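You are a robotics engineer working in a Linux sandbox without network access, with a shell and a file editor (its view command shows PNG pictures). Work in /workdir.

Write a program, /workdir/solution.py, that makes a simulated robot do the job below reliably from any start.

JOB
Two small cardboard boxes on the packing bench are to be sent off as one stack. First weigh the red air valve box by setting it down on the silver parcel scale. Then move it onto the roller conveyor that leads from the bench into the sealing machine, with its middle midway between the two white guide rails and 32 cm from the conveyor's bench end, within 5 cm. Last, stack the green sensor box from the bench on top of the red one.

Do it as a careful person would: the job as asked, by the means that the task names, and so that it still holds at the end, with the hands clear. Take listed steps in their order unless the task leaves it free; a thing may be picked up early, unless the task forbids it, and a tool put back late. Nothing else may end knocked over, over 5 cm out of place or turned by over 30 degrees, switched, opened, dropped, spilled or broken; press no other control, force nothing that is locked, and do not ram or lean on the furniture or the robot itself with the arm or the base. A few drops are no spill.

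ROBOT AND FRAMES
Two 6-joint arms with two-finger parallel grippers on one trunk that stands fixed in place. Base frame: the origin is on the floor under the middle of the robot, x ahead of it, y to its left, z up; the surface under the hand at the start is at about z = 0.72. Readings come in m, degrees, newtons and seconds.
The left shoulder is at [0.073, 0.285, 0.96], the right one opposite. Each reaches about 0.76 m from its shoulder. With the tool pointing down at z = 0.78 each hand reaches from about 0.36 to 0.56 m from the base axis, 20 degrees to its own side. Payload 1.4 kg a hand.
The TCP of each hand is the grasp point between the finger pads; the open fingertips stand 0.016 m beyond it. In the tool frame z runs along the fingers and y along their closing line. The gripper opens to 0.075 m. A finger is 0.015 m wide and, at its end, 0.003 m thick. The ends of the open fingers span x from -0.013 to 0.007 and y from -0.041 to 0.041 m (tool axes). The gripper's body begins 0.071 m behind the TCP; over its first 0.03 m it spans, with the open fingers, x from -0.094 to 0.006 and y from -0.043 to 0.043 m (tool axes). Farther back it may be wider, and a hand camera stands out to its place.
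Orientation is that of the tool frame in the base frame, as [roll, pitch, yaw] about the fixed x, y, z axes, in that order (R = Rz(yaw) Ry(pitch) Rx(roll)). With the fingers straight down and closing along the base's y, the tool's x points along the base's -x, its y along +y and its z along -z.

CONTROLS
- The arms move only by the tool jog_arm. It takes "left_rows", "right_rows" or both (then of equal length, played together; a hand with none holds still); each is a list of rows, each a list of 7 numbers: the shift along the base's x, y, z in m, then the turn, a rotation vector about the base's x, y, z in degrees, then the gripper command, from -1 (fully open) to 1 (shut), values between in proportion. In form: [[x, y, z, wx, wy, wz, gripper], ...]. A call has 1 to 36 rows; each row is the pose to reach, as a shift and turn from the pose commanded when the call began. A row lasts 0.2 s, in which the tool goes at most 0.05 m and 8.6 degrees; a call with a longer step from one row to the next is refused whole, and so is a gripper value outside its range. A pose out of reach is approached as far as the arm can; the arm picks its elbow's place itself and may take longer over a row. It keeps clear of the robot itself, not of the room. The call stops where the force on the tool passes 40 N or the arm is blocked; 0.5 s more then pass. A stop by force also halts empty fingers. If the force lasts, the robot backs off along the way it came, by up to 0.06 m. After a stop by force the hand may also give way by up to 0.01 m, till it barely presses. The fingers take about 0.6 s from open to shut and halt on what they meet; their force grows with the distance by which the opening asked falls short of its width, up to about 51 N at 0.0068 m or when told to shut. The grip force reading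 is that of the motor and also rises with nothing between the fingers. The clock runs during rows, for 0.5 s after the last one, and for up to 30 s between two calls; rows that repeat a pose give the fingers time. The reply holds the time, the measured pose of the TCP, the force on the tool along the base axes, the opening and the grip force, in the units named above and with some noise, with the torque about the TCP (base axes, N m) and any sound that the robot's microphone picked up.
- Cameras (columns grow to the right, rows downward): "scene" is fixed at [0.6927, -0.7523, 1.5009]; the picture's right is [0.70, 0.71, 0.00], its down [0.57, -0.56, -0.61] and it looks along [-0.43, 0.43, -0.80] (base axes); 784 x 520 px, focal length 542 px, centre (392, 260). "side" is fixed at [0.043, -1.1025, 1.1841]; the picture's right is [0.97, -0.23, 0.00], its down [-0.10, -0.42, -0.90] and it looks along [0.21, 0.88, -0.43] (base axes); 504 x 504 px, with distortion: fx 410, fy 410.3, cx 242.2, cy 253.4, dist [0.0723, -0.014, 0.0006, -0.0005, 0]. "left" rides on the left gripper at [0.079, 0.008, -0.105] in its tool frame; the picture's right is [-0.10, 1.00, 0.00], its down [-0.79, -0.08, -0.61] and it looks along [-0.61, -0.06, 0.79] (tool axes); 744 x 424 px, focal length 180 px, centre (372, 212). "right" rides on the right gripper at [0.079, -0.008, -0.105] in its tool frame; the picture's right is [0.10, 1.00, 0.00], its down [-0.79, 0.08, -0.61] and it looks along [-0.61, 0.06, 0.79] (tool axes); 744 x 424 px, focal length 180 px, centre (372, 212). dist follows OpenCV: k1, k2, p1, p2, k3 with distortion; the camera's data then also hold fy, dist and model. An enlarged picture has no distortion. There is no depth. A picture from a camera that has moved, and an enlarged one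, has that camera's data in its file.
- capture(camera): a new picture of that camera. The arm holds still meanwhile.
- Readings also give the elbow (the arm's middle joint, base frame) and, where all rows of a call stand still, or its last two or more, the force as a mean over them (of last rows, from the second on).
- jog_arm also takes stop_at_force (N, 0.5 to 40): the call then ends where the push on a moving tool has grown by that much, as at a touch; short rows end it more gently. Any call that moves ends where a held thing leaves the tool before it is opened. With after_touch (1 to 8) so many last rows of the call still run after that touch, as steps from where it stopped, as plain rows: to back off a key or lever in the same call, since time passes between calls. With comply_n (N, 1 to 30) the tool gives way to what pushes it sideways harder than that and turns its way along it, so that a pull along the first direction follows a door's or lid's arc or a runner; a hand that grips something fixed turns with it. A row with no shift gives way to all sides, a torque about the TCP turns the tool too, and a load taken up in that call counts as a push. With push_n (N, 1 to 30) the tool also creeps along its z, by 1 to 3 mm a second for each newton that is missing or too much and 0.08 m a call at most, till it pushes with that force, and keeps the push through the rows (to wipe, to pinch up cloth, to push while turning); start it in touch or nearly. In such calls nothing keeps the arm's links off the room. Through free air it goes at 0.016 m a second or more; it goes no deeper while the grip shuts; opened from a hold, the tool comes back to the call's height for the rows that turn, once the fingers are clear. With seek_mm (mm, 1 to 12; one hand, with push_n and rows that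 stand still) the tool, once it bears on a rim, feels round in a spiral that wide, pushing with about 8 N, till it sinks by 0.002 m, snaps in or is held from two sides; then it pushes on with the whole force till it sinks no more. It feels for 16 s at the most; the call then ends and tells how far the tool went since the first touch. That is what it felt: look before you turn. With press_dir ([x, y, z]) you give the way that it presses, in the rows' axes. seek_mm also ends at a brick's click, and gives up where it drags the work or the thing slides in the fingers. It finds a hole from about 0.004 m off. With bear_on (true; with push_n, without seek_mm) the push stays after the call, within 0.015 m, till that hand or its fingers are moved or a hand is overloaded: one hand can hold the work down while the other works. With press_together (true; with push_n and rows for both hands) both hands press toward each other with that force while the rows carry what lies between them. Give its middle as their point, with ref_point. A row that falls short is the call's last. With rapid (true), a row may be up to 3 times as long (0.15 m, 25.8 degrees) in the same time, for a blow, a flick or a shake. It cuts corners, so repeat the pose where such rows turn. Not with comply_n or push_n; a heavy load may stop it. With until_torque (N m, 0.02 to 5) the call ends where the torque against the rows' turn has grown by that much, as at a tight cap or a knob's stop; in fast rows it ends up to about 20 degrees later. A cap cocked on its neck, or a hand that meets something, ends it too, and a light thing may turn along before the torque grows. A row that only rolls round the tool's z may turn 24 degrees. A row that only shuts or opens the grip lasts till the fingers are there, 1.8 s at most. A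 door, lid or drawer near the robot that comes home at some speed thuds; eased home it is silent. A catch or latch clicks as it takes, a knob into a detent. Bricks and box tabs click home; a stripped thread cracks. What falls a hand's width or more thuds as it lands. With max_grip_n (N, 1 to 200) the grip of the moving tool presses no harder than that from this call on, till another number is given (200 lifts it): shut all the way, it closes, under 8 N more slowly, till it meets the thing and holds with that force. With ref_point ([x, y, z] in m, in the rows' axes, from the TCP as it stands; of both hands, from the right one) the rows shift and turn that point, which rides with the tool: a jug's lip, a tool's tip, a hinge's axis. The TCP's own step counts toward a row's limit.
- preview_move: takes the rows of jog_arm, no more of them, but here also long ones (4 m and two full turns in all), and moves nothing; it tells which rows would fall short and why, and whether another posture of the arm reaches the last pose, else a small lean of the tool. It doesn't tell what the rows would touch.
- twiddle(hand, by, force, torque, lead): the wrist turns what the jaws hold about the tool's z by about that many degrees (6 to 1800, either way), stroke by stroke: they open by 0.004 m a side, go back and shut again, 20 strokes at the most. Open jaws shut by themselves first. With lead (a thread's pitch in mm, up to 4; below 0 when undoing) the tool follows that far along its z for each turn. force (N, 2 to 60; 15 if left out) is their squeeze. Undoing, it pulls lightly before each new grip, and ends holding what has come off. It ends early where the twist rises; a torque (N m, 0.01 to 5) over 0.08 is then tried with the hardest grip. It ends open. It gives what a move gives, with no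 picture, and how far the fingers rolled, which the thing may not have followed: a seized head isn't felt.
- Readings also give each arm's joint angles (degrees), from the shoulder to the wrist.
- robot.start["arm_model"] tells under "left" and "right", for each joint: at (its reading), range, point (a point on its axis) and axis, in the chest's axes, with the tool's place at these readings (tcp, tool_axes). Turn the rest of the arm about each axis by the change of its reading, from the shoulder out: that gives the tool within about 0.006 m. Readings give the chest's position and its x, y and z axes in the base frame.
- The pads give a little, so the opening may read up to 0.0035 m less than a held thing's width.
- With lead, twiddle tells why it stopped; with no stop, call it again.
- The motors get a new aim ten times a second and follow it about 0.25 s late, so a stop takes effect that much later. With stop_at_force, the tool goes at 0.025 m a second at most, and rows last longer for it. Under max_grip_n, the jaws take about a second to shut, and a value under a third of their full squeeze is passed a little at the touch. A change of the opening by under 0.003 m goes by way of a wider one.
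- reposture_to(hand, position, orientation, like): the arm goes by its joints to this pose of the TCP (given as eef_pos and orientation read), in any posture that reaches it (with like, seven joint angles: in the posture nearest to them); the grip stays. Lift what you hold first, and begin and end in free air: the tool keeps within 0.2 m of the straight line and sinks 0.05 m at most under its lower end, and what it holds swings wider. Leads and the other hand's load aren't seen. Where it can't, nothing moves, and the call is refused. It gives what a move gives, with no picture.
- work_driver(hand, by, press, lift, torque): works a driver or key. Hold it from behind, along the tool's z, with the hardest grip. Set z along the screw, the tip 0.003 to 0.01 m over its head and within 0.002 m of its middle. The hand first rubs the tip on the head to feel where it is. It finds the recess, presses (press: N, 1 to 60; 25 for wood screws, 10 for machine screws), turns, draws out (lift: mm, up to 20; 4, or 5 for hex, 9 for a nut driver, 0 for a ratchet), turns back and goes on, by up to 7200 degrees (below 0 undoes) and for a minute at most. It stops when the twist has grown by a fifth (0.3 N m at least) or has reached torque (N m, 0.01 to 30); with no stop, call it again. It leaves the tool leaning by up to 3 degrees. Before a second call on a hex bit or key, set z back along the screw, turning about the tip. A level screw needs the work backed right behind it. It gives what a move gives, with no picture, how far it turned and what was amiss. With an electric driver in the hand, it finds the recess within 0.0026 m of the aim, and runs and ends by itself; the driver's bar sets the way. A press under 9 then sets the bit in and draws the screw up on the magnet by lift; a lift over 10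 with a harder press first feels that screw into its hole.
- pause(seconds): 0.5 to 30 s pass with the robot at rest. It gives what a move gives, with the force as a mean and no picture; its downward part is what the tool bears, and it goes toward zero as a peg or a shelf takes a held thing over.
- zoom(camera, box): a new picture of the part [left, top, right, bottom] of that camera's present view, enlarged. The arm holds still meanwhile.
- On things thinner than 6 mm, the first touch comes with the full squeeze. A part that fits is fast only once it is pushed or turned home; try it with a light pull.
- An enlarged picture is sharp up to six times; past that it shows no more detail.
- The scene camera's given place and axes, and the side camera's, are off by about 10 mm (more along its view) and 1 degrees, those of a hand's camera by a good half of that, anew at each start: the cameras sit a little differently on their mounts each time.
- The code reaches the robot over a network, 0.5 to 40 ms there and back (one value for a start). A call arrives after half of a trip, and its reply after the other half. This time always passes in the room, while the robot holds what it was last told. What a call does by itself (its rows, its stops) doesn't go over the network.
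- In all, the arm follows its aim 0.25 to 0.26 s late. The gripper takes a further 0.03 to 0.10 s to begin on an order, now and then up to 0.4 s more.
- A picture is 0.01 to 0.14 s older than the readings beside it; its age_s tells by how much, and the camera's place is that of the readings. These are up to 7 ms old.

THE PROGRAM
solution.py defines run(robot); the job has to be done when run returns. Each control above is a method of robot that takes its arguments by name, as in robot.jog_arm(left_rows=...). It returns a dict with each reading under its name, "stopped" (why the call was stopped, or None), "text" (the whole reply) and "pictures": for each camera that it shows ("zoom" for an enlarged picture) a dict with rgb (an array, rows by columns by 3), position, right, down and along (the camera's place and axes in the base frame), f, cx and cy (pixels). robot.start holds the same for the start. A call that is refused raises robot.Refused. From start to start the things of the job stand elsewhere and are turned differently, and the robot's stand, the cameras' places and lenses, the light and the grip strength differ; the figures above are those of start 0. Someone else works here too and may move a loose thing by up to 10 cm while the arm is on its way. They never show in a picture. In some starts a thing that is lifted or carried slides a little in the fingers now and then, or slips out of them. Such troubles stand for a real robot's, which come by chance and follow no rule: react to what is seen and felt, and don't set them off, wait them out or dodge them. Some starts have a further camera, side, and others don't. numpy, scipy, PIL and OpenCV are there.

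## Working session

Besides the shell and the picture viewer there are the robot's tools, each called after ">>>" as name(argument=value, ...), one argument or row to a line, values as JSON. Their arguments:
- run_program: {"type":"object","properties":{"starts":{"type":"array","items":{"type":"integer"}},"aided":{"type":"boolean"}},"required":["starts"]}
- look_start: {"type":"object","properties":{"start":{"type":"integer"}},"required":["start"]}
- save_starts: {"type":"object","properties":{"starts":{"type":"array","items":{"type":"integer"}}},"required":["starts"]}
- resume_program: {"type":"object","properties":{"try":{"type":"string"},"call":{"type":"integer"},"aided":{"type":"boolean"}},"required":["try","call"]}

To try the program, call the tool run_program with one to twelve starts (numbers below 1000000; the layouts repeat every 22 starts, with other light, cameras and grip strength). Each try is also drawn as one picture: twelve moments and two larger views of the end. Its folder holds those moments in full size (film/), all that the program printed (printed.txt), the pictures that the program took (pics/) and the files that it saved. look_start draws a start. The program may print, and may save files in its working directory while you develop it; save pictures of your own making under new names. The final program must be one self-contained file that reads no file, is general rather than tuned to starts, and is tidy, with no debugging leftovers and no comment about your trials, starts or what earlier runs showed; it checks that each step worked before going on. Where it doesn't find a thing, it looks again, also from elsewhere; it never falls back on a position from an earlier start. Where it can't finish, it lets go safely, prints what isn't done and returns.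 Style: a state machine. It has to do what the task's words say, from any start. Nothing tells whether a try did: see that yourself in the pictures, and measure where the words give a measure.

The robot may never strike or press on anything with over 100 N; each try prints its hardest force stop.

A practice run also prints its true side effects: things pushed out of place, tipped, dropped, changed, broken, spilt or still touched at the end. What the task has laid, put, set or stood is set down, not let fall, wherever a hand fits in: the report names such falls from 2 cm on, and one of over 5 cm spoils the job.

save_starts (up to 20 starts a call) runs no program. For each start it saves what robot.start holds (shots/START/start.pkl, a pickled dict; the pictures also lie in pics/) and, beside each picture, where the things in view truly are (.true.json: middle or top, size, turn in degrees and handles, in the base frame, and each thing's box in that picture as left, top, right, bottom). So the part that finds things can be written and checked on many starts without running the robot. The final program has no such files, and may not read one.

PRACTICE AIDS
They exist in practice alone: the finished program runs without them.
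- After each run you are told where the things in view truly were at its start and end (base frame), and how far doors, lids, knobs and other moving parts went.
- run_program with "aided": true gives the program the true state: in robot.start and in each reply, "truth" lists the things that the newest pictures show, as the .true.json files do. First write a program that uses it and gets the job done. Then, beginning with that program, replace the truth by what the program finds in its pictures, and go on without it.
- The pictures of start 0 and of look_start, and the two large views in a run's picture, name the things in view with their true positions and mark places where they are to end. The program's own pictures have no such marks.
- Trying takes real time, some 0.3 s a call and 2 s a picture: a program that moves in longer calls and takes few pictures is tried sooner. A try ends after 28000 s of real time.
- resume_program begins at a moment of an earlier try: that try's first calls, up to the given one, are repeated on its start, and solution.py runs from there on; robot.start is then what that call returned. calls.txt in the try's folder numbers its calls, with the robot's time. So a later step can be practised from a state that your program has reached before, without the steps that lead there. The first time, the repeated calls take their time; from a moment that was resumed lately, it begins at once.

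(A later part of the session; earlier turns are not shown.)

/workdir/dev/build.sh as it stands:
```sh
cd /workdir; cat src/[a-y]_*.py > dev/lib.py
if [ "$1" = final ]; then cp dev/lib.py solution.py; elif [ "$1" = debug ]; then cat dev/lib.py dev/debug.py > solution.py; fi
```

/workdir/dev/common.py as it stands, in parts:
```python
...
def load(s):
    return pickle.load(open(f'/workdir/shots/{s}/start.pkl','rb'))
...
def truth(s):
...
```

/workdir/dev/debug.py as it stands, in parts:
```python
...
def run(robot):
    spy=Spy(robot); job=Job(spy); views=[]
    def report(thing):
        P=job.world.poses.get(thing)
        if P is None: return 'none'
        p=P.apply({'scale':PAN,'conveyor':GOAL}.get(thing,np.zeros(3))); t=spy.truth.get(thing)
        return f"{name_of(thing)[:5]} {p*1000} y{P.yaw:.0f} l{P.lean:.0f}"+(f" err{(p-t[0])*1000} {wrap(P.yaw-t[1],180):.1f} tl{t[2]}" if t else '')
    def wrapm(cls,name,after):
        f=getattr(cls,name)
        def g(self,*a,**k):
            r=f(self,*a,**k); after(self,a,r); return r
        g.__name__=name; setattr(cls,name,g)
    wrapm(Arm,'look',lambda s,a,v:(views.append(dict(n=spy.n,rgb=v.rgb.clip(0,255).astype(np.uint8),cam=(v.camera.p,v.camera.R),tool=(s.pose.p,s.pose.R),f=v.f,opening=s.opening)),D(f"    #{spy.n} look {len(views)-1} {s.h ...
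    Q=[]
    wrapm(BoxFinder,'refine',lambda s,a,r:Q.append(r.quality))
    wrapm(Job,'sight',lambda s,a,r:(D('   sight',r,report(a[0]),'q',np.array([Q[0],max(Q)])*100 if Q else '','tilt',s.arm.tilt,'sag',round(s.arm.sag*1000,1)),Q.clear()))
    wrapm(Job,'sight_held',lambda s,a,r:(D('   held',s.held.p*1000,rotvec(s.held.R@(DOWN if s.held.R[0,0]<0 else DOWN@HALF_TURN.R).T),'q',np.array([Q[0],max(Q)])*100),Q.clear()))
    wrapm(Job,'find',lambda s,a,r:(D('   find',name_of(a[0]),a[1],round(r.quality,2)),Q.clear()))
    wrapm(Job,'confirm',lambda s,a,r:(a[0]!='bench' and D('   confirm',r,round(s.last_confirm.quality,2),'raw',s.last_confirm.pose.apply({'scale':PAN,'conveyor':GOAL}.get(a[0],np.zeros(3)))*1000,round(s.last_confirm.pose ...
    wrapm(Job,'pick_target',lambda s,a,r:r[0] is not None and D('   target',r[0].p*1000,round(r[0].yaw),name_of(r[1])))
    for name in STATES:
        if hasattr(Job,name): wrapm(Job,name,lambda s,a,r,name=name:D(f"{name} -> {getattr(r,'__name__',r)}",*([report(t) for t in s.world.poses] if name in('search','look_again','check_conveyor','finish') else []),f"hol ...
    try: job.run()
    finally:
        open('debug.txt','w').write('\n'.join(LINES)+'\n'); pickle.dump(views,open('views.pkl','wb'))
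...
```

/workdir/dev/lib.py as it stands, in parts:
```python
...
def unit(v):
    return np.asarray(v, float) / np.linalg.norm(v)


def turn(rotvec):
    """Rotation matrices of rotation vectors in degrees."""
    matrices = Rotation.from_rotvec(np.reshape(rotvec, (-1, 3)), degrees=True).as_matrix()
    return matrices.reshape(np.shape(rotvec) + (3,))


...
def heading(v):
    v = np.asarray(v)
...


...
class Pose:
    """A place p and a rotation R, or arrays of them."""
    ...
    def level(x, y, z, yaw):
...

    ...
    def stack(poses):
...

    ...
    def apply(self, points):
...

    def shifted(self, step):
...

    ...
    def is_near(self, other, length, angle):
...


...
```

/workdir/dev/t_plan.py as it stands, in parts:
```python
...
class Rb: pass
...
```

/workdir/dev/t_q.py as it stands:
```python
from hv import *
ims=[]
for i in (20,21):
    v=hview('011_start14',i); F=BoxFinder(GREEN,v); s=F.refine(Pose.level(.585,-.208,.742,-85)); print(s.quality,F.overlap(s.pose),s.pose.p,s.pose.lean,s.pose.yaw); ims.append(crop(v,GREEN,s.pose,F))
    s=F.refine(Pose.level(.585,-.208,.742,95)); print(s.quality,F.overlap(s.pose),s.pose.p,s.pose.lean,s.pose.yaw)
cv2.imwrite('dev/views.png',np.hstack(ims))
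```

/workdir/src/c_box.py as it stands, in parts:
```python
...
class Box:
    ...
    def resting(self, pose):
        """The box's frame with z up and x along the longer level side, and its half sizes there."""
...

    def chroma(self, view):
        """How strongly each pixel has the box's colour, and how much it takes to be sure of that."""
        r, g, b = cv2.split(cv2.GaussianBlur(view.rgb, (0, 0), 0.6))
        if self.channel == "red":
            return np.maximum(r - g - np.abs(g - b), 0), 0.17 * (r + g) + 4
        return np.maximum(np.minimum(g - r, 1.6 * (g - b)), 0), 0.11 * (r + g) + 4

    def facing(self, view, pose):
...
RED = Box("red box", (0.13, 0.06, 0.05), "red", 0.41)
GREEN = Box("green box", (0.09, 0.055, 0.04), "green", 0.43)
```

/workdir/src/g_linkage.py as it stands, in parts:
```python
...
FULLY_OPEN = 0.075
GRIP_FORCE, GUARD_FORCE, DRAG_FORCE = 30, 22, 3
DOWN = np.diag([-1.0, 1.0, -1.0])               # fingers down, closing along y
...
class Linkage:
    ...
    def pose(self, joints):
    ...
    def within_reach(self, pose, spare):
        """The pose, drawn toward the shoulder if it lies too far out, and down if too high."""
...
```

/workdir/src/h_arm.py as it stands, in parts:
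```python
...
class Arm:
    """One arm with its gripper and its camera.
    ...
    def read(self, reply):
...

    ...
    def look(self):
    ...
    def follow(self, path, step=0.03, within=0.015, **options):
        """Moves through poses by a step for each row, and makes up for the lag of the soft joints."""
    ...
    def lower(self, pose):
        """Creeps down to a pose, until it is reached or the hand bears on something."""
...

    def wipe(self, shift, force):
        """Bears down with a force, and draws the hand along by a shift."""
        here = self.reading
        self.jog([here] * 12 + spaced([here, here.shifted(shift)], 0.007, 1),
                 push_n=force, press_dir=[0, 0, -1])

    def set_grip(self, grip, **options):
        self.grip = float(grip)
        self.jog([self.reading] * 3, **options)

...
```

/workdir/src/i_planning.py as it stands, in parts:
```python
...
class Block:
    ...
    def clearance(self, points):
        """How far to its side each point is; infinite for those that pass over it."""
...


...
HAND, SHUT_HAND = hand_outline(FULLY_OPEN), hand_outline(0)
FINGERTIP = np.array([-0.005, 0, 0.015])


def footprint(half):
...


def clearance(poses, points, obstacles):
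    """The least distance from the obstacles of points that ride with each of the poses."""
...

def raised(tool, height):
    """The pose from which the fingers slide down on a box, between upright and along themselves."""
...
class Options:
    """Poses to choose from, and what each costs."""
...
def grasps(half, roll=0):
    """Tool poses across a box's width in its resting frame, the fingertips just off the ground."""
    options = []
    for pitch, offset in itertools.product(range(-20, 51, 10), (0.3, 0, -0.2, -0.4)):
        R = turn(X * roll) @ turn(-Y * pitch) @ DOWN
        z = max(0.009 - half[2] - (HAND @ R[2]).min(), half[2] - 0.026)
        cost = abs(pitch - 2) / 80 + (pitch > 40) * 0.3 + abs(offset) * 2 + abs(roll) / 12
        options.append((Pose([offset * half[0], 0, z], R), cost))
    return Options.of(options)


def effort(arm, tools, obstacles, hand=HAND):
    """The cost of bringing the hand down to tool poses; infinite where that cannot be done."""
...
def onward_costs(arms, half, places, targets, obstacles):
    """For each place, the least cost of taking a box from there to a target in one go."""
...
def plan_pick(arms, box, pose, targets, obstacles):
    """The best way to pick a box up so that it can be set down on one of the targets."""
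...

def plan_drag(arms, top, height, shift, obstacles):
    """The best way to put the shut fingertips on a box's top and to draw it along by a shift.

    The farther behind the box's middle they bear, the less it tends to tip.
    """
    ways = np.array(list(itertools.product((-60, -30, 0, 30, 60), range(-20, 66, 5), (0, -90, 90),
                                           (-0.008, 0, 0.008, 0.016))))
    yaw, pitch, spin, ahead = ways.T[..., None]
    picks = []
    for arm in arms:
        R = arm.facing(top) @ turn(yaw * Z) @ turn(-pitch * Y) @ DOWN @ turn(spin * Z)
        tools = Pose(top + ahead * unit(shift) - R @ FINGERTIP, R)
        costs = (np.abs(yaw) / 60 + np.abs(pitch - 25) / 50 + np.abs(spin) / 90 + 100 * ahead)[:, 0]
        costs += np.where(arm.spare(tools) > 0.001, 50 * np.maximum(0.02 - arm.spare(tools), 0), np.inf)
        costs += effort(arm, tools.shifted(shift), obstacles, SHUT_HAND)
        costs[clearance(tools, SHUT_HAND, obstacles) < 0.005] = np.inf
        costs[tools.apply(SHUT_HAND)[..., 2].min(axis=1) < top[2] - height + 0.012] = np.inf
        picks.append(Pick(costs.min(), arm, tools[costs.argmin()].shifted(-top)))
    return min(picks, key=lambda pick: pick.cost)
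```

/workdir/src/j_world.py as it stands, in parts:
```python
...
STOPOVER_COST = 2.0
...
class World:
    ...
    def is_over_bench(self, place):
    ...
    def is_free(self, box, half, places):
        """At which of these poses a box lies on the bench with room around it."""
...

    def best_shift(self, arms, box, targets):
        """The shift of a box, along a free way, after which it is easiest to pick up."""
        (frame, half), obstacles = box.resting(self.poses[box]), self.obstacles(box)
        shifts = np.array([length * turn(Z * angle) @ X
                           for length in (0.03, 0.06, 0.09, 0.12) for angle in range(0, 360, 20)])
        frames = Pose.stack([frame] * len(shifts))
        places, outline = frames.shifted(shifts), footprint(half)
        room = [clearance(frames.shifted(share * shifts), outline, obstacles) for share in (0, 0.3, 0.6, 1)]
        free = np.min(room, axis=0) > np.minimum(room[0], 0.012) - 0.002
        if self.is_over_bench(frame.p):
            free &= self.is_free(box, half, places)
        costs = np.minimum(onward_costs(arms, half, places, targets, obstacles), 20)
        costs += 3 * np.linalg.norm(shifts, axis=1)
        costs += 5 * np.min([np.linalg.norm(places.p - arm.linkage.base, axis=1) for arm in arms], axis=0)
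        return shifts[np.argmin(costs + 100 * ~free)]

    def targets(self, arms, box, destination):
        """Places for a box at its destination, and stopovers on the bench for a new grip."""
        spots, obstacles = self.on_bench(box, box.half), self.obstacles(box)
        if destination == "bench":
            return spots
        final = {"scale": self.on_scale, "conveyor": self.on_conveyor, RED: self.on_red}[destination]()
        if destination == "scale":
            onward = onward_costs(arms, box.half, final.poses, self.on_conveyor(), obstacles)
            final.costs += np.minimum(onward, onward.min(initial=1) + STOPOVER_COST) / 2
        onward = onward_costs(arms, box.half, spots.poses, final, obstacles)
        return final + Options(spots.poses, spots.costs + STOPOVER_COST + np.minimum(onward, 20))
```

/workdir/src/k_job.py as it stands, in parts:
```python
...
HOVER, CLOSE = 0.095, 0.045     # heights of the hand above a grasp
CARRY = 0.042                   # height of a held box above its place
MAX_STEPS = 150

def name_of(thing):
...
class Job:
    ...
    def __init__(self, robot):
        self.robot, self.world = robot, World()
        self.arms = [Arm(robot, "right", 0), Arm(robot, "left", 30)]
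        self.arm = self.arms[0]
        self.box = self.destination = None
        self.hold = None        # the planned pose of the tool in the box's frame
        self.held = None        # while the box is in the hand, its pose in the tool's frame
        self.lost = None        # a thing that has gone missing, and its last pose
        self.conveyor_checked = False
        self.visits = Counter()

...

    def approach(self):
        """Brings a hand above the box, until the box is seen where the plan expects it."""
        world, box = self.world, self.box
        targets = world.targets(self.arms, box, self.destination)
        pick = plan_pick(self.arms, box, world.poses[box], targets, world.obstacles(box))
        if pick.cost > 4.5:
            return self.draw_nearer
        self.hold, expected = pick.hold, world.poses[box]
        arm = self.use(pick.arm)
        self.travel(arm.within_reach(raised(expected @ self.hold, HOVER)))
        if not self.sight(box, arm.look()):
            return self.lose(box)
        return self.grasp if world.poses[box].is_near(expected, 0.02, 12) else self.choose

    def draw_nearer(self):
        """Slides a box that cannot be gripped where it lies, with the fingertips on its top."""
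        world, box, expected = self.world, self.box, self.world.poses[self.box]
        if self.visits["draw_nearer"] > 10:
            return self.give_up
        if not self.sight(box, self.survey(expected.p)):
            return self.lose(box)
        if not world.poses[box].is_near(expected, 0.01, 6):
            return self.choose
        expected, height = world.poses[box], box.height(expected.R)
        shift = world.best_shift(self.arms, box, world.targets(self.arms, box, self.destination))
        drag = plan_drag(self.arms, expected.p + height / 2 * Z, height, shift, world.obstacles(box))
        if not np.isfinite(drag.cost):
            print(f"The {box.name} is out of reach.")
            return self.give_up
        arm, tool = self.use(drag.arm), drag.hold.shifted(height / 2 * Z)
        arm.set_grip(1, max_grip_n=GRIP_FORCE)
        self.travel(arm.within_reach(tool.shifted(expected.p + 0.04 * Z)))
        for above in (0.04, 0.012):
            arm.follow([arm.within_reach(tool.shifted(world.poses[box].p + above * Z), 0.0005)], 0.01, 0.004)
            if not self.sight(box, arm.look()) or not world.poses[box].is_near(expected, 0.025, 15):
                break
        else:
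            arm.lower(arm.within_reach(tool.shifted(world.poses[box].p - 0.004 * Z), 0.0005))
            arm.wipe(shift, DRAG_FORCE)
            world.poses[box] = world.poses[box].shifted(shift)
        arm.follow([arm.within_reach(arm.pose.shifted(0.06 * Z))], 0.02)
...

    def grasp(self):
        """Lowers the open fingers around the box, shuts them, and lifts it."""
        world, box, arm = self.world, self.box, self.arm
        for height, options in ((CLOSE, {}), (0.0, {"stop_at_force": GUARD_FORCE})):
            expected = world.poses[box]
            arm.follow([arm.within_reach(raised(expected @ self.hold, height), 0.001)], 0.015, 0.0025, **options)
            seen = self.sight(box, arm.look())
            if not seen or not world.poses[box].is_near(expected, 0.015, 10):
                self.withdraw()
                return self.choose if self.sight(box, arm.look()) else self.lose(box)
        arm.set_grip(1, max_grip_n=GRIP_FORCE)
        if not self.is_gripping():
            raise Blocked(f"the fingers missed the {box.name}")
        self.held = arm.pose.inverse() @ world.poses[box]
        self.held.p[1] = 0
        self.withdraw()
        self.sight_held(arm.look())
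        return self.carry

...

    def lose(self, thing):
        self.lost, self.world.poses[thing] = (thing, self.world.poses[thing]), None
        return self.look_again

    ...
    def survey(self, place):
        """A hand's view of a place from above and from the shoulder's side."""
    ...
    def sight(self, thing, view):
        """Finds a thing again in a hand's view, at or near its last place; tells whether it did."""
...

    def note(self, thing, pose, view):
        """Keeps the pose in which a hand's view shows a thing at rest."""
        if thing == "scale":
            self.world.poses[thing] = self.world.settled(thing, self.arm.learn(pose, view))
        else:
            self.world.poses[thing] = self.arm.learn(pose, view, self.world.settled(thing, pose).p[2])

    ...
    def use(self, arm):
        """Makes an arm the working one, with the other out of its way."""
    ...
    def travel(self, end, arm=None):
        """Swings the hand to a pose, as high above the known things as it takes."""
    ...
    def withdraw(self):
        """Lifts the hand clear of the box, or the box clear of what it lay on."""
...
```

View /workdir/dev/views.png

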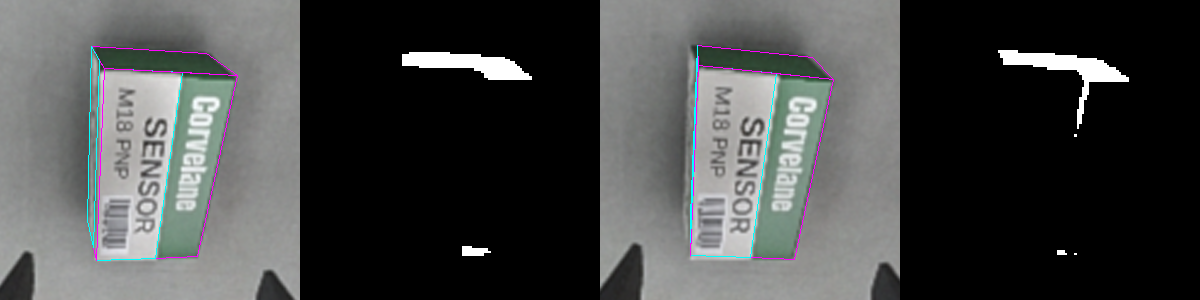

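```bash
cd /workdir; python - <<'E'
p='src/c_box.py'; s=open(p).read()
s=s.replace("0), 0.17 * (r + g) + 4\n","0), np.minimum(0.17 * (r + g) + 4, 45)\n").replace("0), 0.11 * (r + g) + 4\n","0), np.minimum(0.11 * (r + g) + 4, 19)\n")
open(p,'w').write(s)

p='src/h_arm.py'; s=open(p).read()
a=s.index("    def wipe(self"); b=s.index("    def set_grip(self")
s=s[:a]+s[b:]
open(p,'w').write(s)
p='src/g_linkage.py'; s=open(p).read()
s=s.replace("GRIP_FORCE, GUARD_FORCE, DRAG_FORCE = 30, 22, 3","GRIP_FORCE, GUARD_FORCE = 30, 22")
open(p,'w').write(s)

p='src/i_planning.py'; s=open(p).read()
s=s.replace("FINGERTIP = np.array([-0.005, 0, 0.015])\n","")
s=s.replace("itertools.product(range(-20, 51, 10), (0.3, 0, -0.2, -0.4)):","itertools.product((*range(-20, 51, 10), 55), (0.3, 0, -0.2, -0.4, -0.7)):")
s=s.replace("cost = abs(pitch - 2) / 80 + (pitch > 40) * 0.3 + abs(offset) * 2 + abs(roll) / 12","cost = abs(pitch - 2) / 80 + max(pitch - 45, 0) / 12 + abs(offset) + 3 * offset ** 2 + abs(roll) / 12")
a=s.index("def plan_drag")
s=s[:a]+'''def hooks(edge, outward):
    """Poses in which the shut fingers reach down over a point on a box's top edge."""
    ways = itertools.product(range(-40, 41, 20), (0, 20, 35, 45, 50, 55, 60, 65), (0, -90, 90),
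                             (0.018, 0.012, 0.006))
    yaw, pitch, spin, beyond = np.array(list(ways)).T[..., None]
    R = turn((heading(outward) + yaw) * Z) @ turn(-pitch * Y) @ DOWN @ turn(spin * Z)
    slant = np.radians(pitch + 13 * (spin != 0))      # the fingers' backs taper
    depth = np.minimum(beyond / np.cos(np.radians(yaw)) / np.tan(slant + 1e-3), 0.018)
    tips = edge + (beyond + 0.003) * outward - (depth - 0.003) * Z
    costs = np.abs(yaw) / 80 + np.abs(pitch - 30) / 50 + np.abs(spin) / 120 + 120 * (0.018 - beyond)
    return Options(Pose(tips - 0.015 * R[..., 2], R), costs[:, 0])


@dataclass
class Drag:
    cost: float
    arm: Arm
    hook: Pose      # the tool's pose, with its place taken from the box's middle
    shift: np.ndarray


def plan_drag(arms, box, pose, shifts, costs, obstacles):
    """The best way to hook a box by its far side and to draw it along by one of the shifts."""
    (frame, half), drags = box.resting(pose), [Drag(np.inf, None, None, None)]
    for shift, cost in sorted(zip(shifts, costs), key=lambda option: option[1]):
        if cost > min(drag.cost for drag in drags):
            break
        back = -frame.R.T @ unit(shift)
        side = np.argmax(np.abs(back[:2]))
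        edge = frame.apply(back * half[side] / abs(back[side]) + half[2] * Z)
        options = hooks(edge, frame.R[:, side] * np.sign(back[side]))
        tools = options.poses
        free = tools.apply(SHUT_HAND)[..., 2].min(axis=1) > frame.p[2] - half[2] + 0.006
        for share in (0, 0.5):
            free &= clearance(tools.shifted(share * shift), SHUT_HAND, obstacles) > 0.005
        for arm in arms:
            spare = arm.spare(tools)
            totals = cost + options.costs + effort(arm, tools.shifted(shift), obstacles, SHUT_HAND)
            totals += np.where(free & (spare > 0.002), 60 * np.maximum(0.02 - spare, 0), np.inf)
            drags.append(Drag(totals.min(), arm, tools[totals.argmin()].shifted(-pose.p), shift))
    return min(drags, key=lambda drag: drag.cost)


'''
open(p,'w').write(s)

p='src/j_world.py'; s=open(p).read()
a=s.index("    def best_shift"); b=s.index("    def targets(")
s=s[:a]+'''    def shifts(self, arms, box, targets):
        """The free ways to slide a box, and what it costs to go on from where they end."""
        (frame, half), obstacles = box.resting(self.poses[box]), self.obstacles(box)
        shifts = np.array([length * turn(Z * (frame.yaw + side + slant)) @ X for side in range(0, 360, 90)
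                           for slant in (-20, 0, 20) for length in (0.03, 0.06, 0.1, 0.14)])
        frames, outline = Pose.stack([frame] * len(shifts)), footprint(half)
        room = [clearance(frames.shifted(share * shifts), outline, obstacles) for share in (0, 0.3, 0.6, 1)]
        free = np.min(room, axis=0) > np.minimum(room[0], 0.012) - 0.002
        places = frames.shifted(shifts)
        if self.is_over_bench(frame.p):
            free &= self.is_free(box, half, places)
        costs = STOPOVER_COST + np.minimum(onward_costs(arms, half, places, targets, obstacles), 8)
        costs += 5 * np.min([np.linalg.norm(places.p - arm.linkage.base, axis=1)
                             - np.linalg.norm(frame.p - arm.linkage.base) for arm in arms], axis=0)
        return shifts[free], costs[free] + 4 * np.linalg.norm(shifts[free], axis=1)

'''+s[b:]
open(p,'w').write(s)

p='src/k_job.py'; s=open(p).read()
a=s.index("    def approach(self"); b=s.index("    def grasp(self")
s=s[:a]+'''    def approach(self):
        """Brings a hand above the box, until the box is seen where the plan expects it."""
        world, box = self.world, self.box
        expected, obstacles = world.poses[box], world.obstacles(box)
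        targets = world.targets(self.arms, box, self.destination)
        pick = plan_pick(self.arms, box, expected, targets, obstacles)
        if pick.cost > AWKWARD and self.visits["draw_nearer"] < 5:
            self.drag = plan_drag(self.arms, box, expected, *world.shifts(self.arms, box, targets), obstacles)
            if self.drag.cost < pick.cost:
                return self.after_look(self.survey(expected.p), self.draw_nearer)
        if not np.isfinite(pick.cost):
            return self.after_look(self.survey(expected.p), self.give_up)
        self.hold, arm = pick.hold, self.use(pick.arm)
        self.travel(arm.within_reach(raised(expected @ self.hold, HOVER)))
        return self.after_look(arm.look(), self.grasp)

    def draw_nearer(self):
        """Hooks a box that cannot be gripped where it lies, and slides it to a better place."""
        world, box, arm = self.world, self.box, self.use(self.drag.arm)
        hook, stroke = self.drag.hook, self.drag.shift / np.ceil(np.linalg.norm(self.drag.shift) / 0.04)
        arm.set_grip(1, max_grip_n=GRIP_FORCE)
        self.travel(arm.within_reach(hook.shifted(world.poses[box].p + 0.055 * Z)))
        for above in (0.04, 0.02):
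            arm.follow([arm.within_reach(hook.shifted(world.poses[box].p + above * Z), 0.001)], 0.01, 0.004)
            if not self.is_in_place(box, arm.look()):
                break
        else:
            start = world.poses[box].p
            arm.lower(arm.within_reach(hook.shifted(start - 0.008 * Z), 0.001))
            for _ in range(6):
                arm.follow([arm.pose.shifted(stroke)], 0.007, 0.03)
                world.poses[box] = world.poses[box].shifted(stroke * 0.8)
                follows = self.is_in_place(box, arm.look())
                if not follows or np.linalg.norm(start + self.drag.shift - world.poses[box].p) < 0.025:
                    break
        arm.follow([arm.within_reach(arm.pose.shifted(0.07 * Z))], 0.015)
        arm.set_grip(-1)
        return self.after_look(self.survey(world.poses[box].p), self.choose)

'''+s[b:]
s=s.replace('''    def lose(self, thing):''','''    def after_look(self, view, state):
        """That state, if a view shows the box where it is expected; else the state that sees to it."""
        expected = self.world.poses[self.box]
        if not self.sight(self.box, view):
            return self.lose(self.box)
        return state if self.world.poses[self.box].is_near(expected, 0.02, 12) else self.choose

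    def lose(self, thing):''')
s=s.replace('''    def note(self, thing''','''    def is_in_place(self, box, view):
        expected = self.world.poses[box]
        return self.sight(box, view) and self.world.poses[box].is_near(expected, 0.02, 15)

    def note(self, thing''')
s=s.replace('''            expected = world.poses[box]
            arm.follow([arm.within_reach(raised(expected @ self.hold, height), 0.001)], 0.015, 0.0025, **options)
            seen = self.sight(box, arm.look())
            if not seen or not world.poses[box].is_near(expected, 0.015, 10):
                self.withdraw()
                return self.choose if self.sight(box, arm.look()) else self.lose(box)
''','''            tool = raised(world.poses[box] @ self.hold, height)
            arm.follow([arm.within_reach(tool, 0.001)], 0.015, 0.0025, **options)
            if not self.is_in_place(box, arm.look()):
                self.withdraw()
                return self.after_look(arm.look(), self.choose)
''')
s=s.replace("        self.lost = None ","        self.drag = None        # the planned way to slide the box\n        self.lost = None ")
s=s.replace("MAX_STEPS = 150","AWKWARD = 3.0                   # the cost of a grasp above which sliding the box is thought of\nMAX_STEPS = 150")
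open(p,'w').write(s)
p='dev/debug.py'; s=open(p).read()
s=s.replace("f=v.f,","f=v.f,truth={name_of(k):t for k,t in spy.truth.items()},")
s=s.replace("""if name=='approach' and s.hold else ''))""","""if getattr(r,'__name__',r)=='grasp' else f"drag {s.drag.cost:.1f} {s.drag.shift*1000} {s.drag.hook.p*1000} {Rotation.from_matrix(s.drag.hook.R@DOWN.T).as_euler('ZYZ',degrees=True)}" if getattr(r,'__name__',r)=='draw_nearer' else ''))""")
open(p,'w').write(s)
E
sh dev/build.sh debug; python dev/t_q.py; cat > dev/t_drag.py <<'E'
import sys; sys.path.insert(0,'dev')
from t_plan import *
np.set_printoptions(precision=0)
def show(s,w,arms):
    t=time.time(); T=w.targets(arms,GREEN,RED); ob=w.obstacles(GREEN); p=plan_pick(arms,GREEN,w.poses[GREEN],T,ob)
    d=plan_drag(arms,GREEN,w.poses[GREEN],*w.shifts(arms,GREEN,T),ob)
    print(s,'pick',round(p.cost,1),'drag',round(d.cost,1),*([d.shift*1000,d.hook.p*1000,Rotation.from_matrix(d.hook.R@DOWN.T).as_euler('ZYZ',degrees=True)+[180,0,180]] if d.arm else []),round(time.time()-t,1))
for s in (2,9,12,14,15):
    r=Rb(); r.start=load(s); arms=[Arm(r,'right',0),Arm(r,'left',30)]; w=world(s); w.poses[RED]=w.poses['conveyor']@Pose.level(-.314,0,.025,0)
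    arms[0].tilt=np.array([-1.6,2,0]); show(s,w,arms)
    if s==12:
        for x,yaw in ((0.72,-68),(0.75,-68),(0.778,-68),(0.75,-30),(0.778,-30),(0.778,12),(0.8,12)):
            w.poses[GREEN]=Pose.level(x,-0.148,.742,yaw); show((x,yaw),w,arms)
E
python dev/t_drag.py
```

```text
0.6120619711779932 0.9077773055673608 [ 0.585 -0.208  0.741] 4.727797656725954 -84.92819420336174
0.05799318102157219 0.1366982124079916 [ 0.584 -0.208  0.741] 1.8029457573255563 95.13709853791036
0.6689366881816872 0.9326521133302369 [ 0.583 -0.208  0.744] 0.09821285685903956 -84.30525471345122
0.06016869544796274 0.13422247446083996 [ 0.581 -0.208  0.745] 0.08671074611165185 96.26768141755393
2 pick 5.0 drag 3.1 [-116.   78.    0.] [ 28. -24.  19.] [346.  60.   0.] 0.9
9 pick inf drag 2.4 [-138.  -24.    0.] [37.  4. 19.] [350.  55.   0.] 0.8
12 pick inf drag 2.3 [-133.  -43.    0.] [35. 11. 18.] [ 18.  50. 360.] 0.6
(0.72, -68) pick inf drag 3.7 [-130.  -52.    0.] [33. 13. 20.] [22. 60.  0.] 0.5
(0.75, -68) pick inf drag 11.9 [-130.  -52.    0.] [32. 13. 26.] [22. 65. 90.] 1.3
(0.778, -68) pick inf drag inf 1.3
(0.75, -30) pick inf drag 4.6 [-107.  -90.    0.] [20. 32. 24.] [20. 65. 90.] 0.7
(0.778, -30) pick inf drag 7.5 [ -70. -121.    0.] [ 5. 27. 28.] [20. 65. 90.] 0.7
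(0.778, 12) pick 5.4 drag inf 1.3
(0.8, 12) pick inf drag inf 1.3
14 pick inf drag 2.2 [-140.  -10.    0.] [38.  3. 16.] [  4.  45. 360.] 0.6
15 pick inf drag 2.2 [-120.   72.    0.] [ 35. -17.  16.] [349.  45.   0.] 0.7
```

```bash
cd /workdir; ls; ls src dev; wc -l src/*; cat dev/build.sh; cat dev/brief.sh; cat dev/debug.py
```

```text
dev
pics
runs
shots
solution.py
src
start0
dev:
brief.sh
build.sh
calib.py
common.py
debug.py
exp_drag.py
finger.py
finger2.py
hv.py
kin.py
lib.py
mean_left.npy
mean_right.npy
probe.py
s1.png
s2.png
sheet.png
sheet.py
t_box.py
t_box2.py
t_box3.py
t_conv.py
t_drag.py
t_far.py
t_fing.py
t_hand.py
t_p4.py
t_plan.py
t_q.py
t_rail.py
t_scale.py
tab.py
views.png
views.py
x_conv.py

src:
a_geometry.py
b_view.py
c_box.py
d_scale.py
e_conveyor.py
f_fingers.py
g_linkage.py
h_arm.py
i_planning.py
j_world.py
k_job.py
  124 src/a_geometry.py
  186 src/b_view.py
  184 src/c_box.py
   81 src/d_scale.py
  110 src/e_conveyor.py
   47 src/f_fingers.py
   78 src/g_linkage.py
  129 src/h_arm.py
  181 src/i_planning.py
  141 src/j_world.py
  477 src/k_job.py
 1738 total
cd /workdir; cat src/[a-y]_*.py > dev/lib.py
if [ "$1" = final ]; then cp dev/lib.py solution.py; elif [ "$1" = debug ]; then cat dev/lib.py dev/debug.py > solution.py; fi
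# brief view of a run's log
grep -v "^    #.* look\|^choose\|^carry\|^set_down ->\|^check_placing\|^grasp ->" runs/$1/debug.txt | awk '!/^    #.* jog/ || /stopped|reach/' | sed 's/ tl0//; s/  */ /g' | cut -c1-${2:-150}


# ---- development only
import pickle, time
np.set_printoptions(precision=1, suppress=True, linewidth=200)
class Spy:
    def __init__(self, robot): self.r=robot; self.start=robot.start; self.Refused=robot.Refused; self.n=0; self.truth={}; self.note(robot.start); self.log=[]
    def note(self, reply):
        T=reply.get('truth') or []
        for t in (T['things'] if isinstance(T,dict) else T):
            if t['name']=='parts pack': self.truth[RED if max(t['size'])>0.11 else GREEN]=(np.array(t['centre']),t['yaw'],t['tilt'])
            if t['name']=='parcel scale pan': self.truth['scale']=(np.array(t['top']),t['yaw']-90,0)
            if t['name']=='infeed conveyor': self.truth['conveyor']=(np.array(t['top']),t['yaw']-90,0)
        self.last=reply
    def __getattr__(self, name):
        def call(**kw):
            r=getattr(self.r,name)(**kw); self.n+=1; self.note(r)
            if name=='jog_arm':
                h='left' if 'left_rows' in kw else 'right'
                D(f"    #{self.n} jog {h[0]} {len(kw[h+'_rows'])} p",np.array(r[h+'_eef_pos'])*1000,'F',np.array(r[h+'_wrist_force']),'o',round(r[h+'_opening']*1000,1),r[h+'_grip_force'],r['stopped'] or '',[k[:30]+':'+str(v)[:80] for k,v in r.items() if k not in self.start and k!='truth' and 'mean force' not in k and 'allow a turn' not in k] or '')
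            return r
        return call
LINES=[]
def D(*a): LINES.append(' '.join(map(str,a)))
def run(robot):
    spy=Spy(robot); job=Job(spy); views=[]
    def report(thing):
        P=job.world.poses.get(thing)
        if P is None: return 'none'
        p=P.apply({'scale':PAN,'conveyor':GOAL}.get(thing,np.zeros(3))); t=spy.truth.get(thing)
        return f"{name_of(thing)[:5]} {p*1000} y{P.yaw:.0f} l{P.lean:.0f}"+(f" err{(p-t[0])*1000} {wrap(P.yaw-t[1],180):.1f} tl{t[2]}" if t else '')
    def wrapm(cls,name,after):
        f=getattr(cls,name)
        def g(self,*a,**k):
            r=f(self,*a,**k); after(self,a,r); return r
        g.__name__=name; setattr(cls,name,g)
    wrapm(Arm,'look',lambda s,a,v:(views.append(dict(n=spy.n,rgb=v.rgb.clip(0,255).astype(np.uint8),cam=(v.camera.p,v.camera.R),tool=(s.pose.p,s.pose.R),f=v.f,truth={name_of(k):t for k,t in spy.truth.items()},opening=s.opening)),D(f"    #{spy.n} look {len(views)-1} {s.hand[0]} fq{s.fingers.quality:.2f}")))
    Q=[]
    wrapm(BoxFinder,'refine',lambda s,a,r:Q.append(r.quality))
    wrapm(Job,'sight',lambda s,a,r:(D('   sight',r,report(a[0]),'q',np.array([Q[0],max(Q)])*100 if Q else '','tilt',s.arm.tilt,'sag',round(s.arm.sag*1000,1)),Q.clear()))
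    wrapm(Job,'sight_held',lambda s,a,r:(D('   held',s.held.p*1000,rotvec(s.held.R@(DOWN if s.held.R[0,0]<0 else DOWN@HALF_TURN.R).T),'q',np.array([Q[0],max(Q)])*100),Q.clear()))
    wrapm(Job,'find',lambda s,a,r:(D('   find',name_of(a[0]),a[1],round(r.quality,2)),Q.clear()))
    wrapm(Job,'confirm',lambda s,a,r:(a[0]!='bench' and D('   confirm',r,round(s.last_confirm.quality,2),'raw',s.last_confirm.pose.apply({'scale':PAN,'conveyor':GOAL}.get(a[0],np.zeros(3)))*1000,round(s.last_confirm.pose.lean,1),report(a[0])),Q.clear()))
    wrapm(Job,'pick_target',lambda s,a,r:r[0] is not None and D('   target',r[0].p*1000,round(r[0].yaw),name_of(r[1])))
    for name in STATES:
        if hasattr(Job,name): wrapm(Job,name,lambda s,a,r,name=name:D(f"{name} -> {getattr(r,'__name__',r)}",*([report(t) for t in s.world.poses] if name in('search','look_again','check_conveyor','finish') else []),f"hold {s.hold.p*1000} {Rotation.from_matrix(s.hold.R@DOWN.T).as_euler('ZXY',degrees=True)}" if getattr(r,'__name__',r)=='grasp' else f"drag {s.drag.cost:.1f} {s.drag.shift*1000} {s.drag.hook.p*1000} {Rotation.from_matrix(s.drag.hook.R@DOWN.T).as_euler('ZYZ',degrees=True)}" if getattr(r,'__name__',r)=='draw_nearer' else ''))
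    try: job.run()
    finally:
        open('debug.txt','w').write('\n'.join(LINES)+'\n'); pickle.dump(views,open('views.pkl','wb'))
STATES='search look_again check_conveyor choose approach grasp carry set_down check_placing draw_nearer set_upright recover finish give_up'.split()
```

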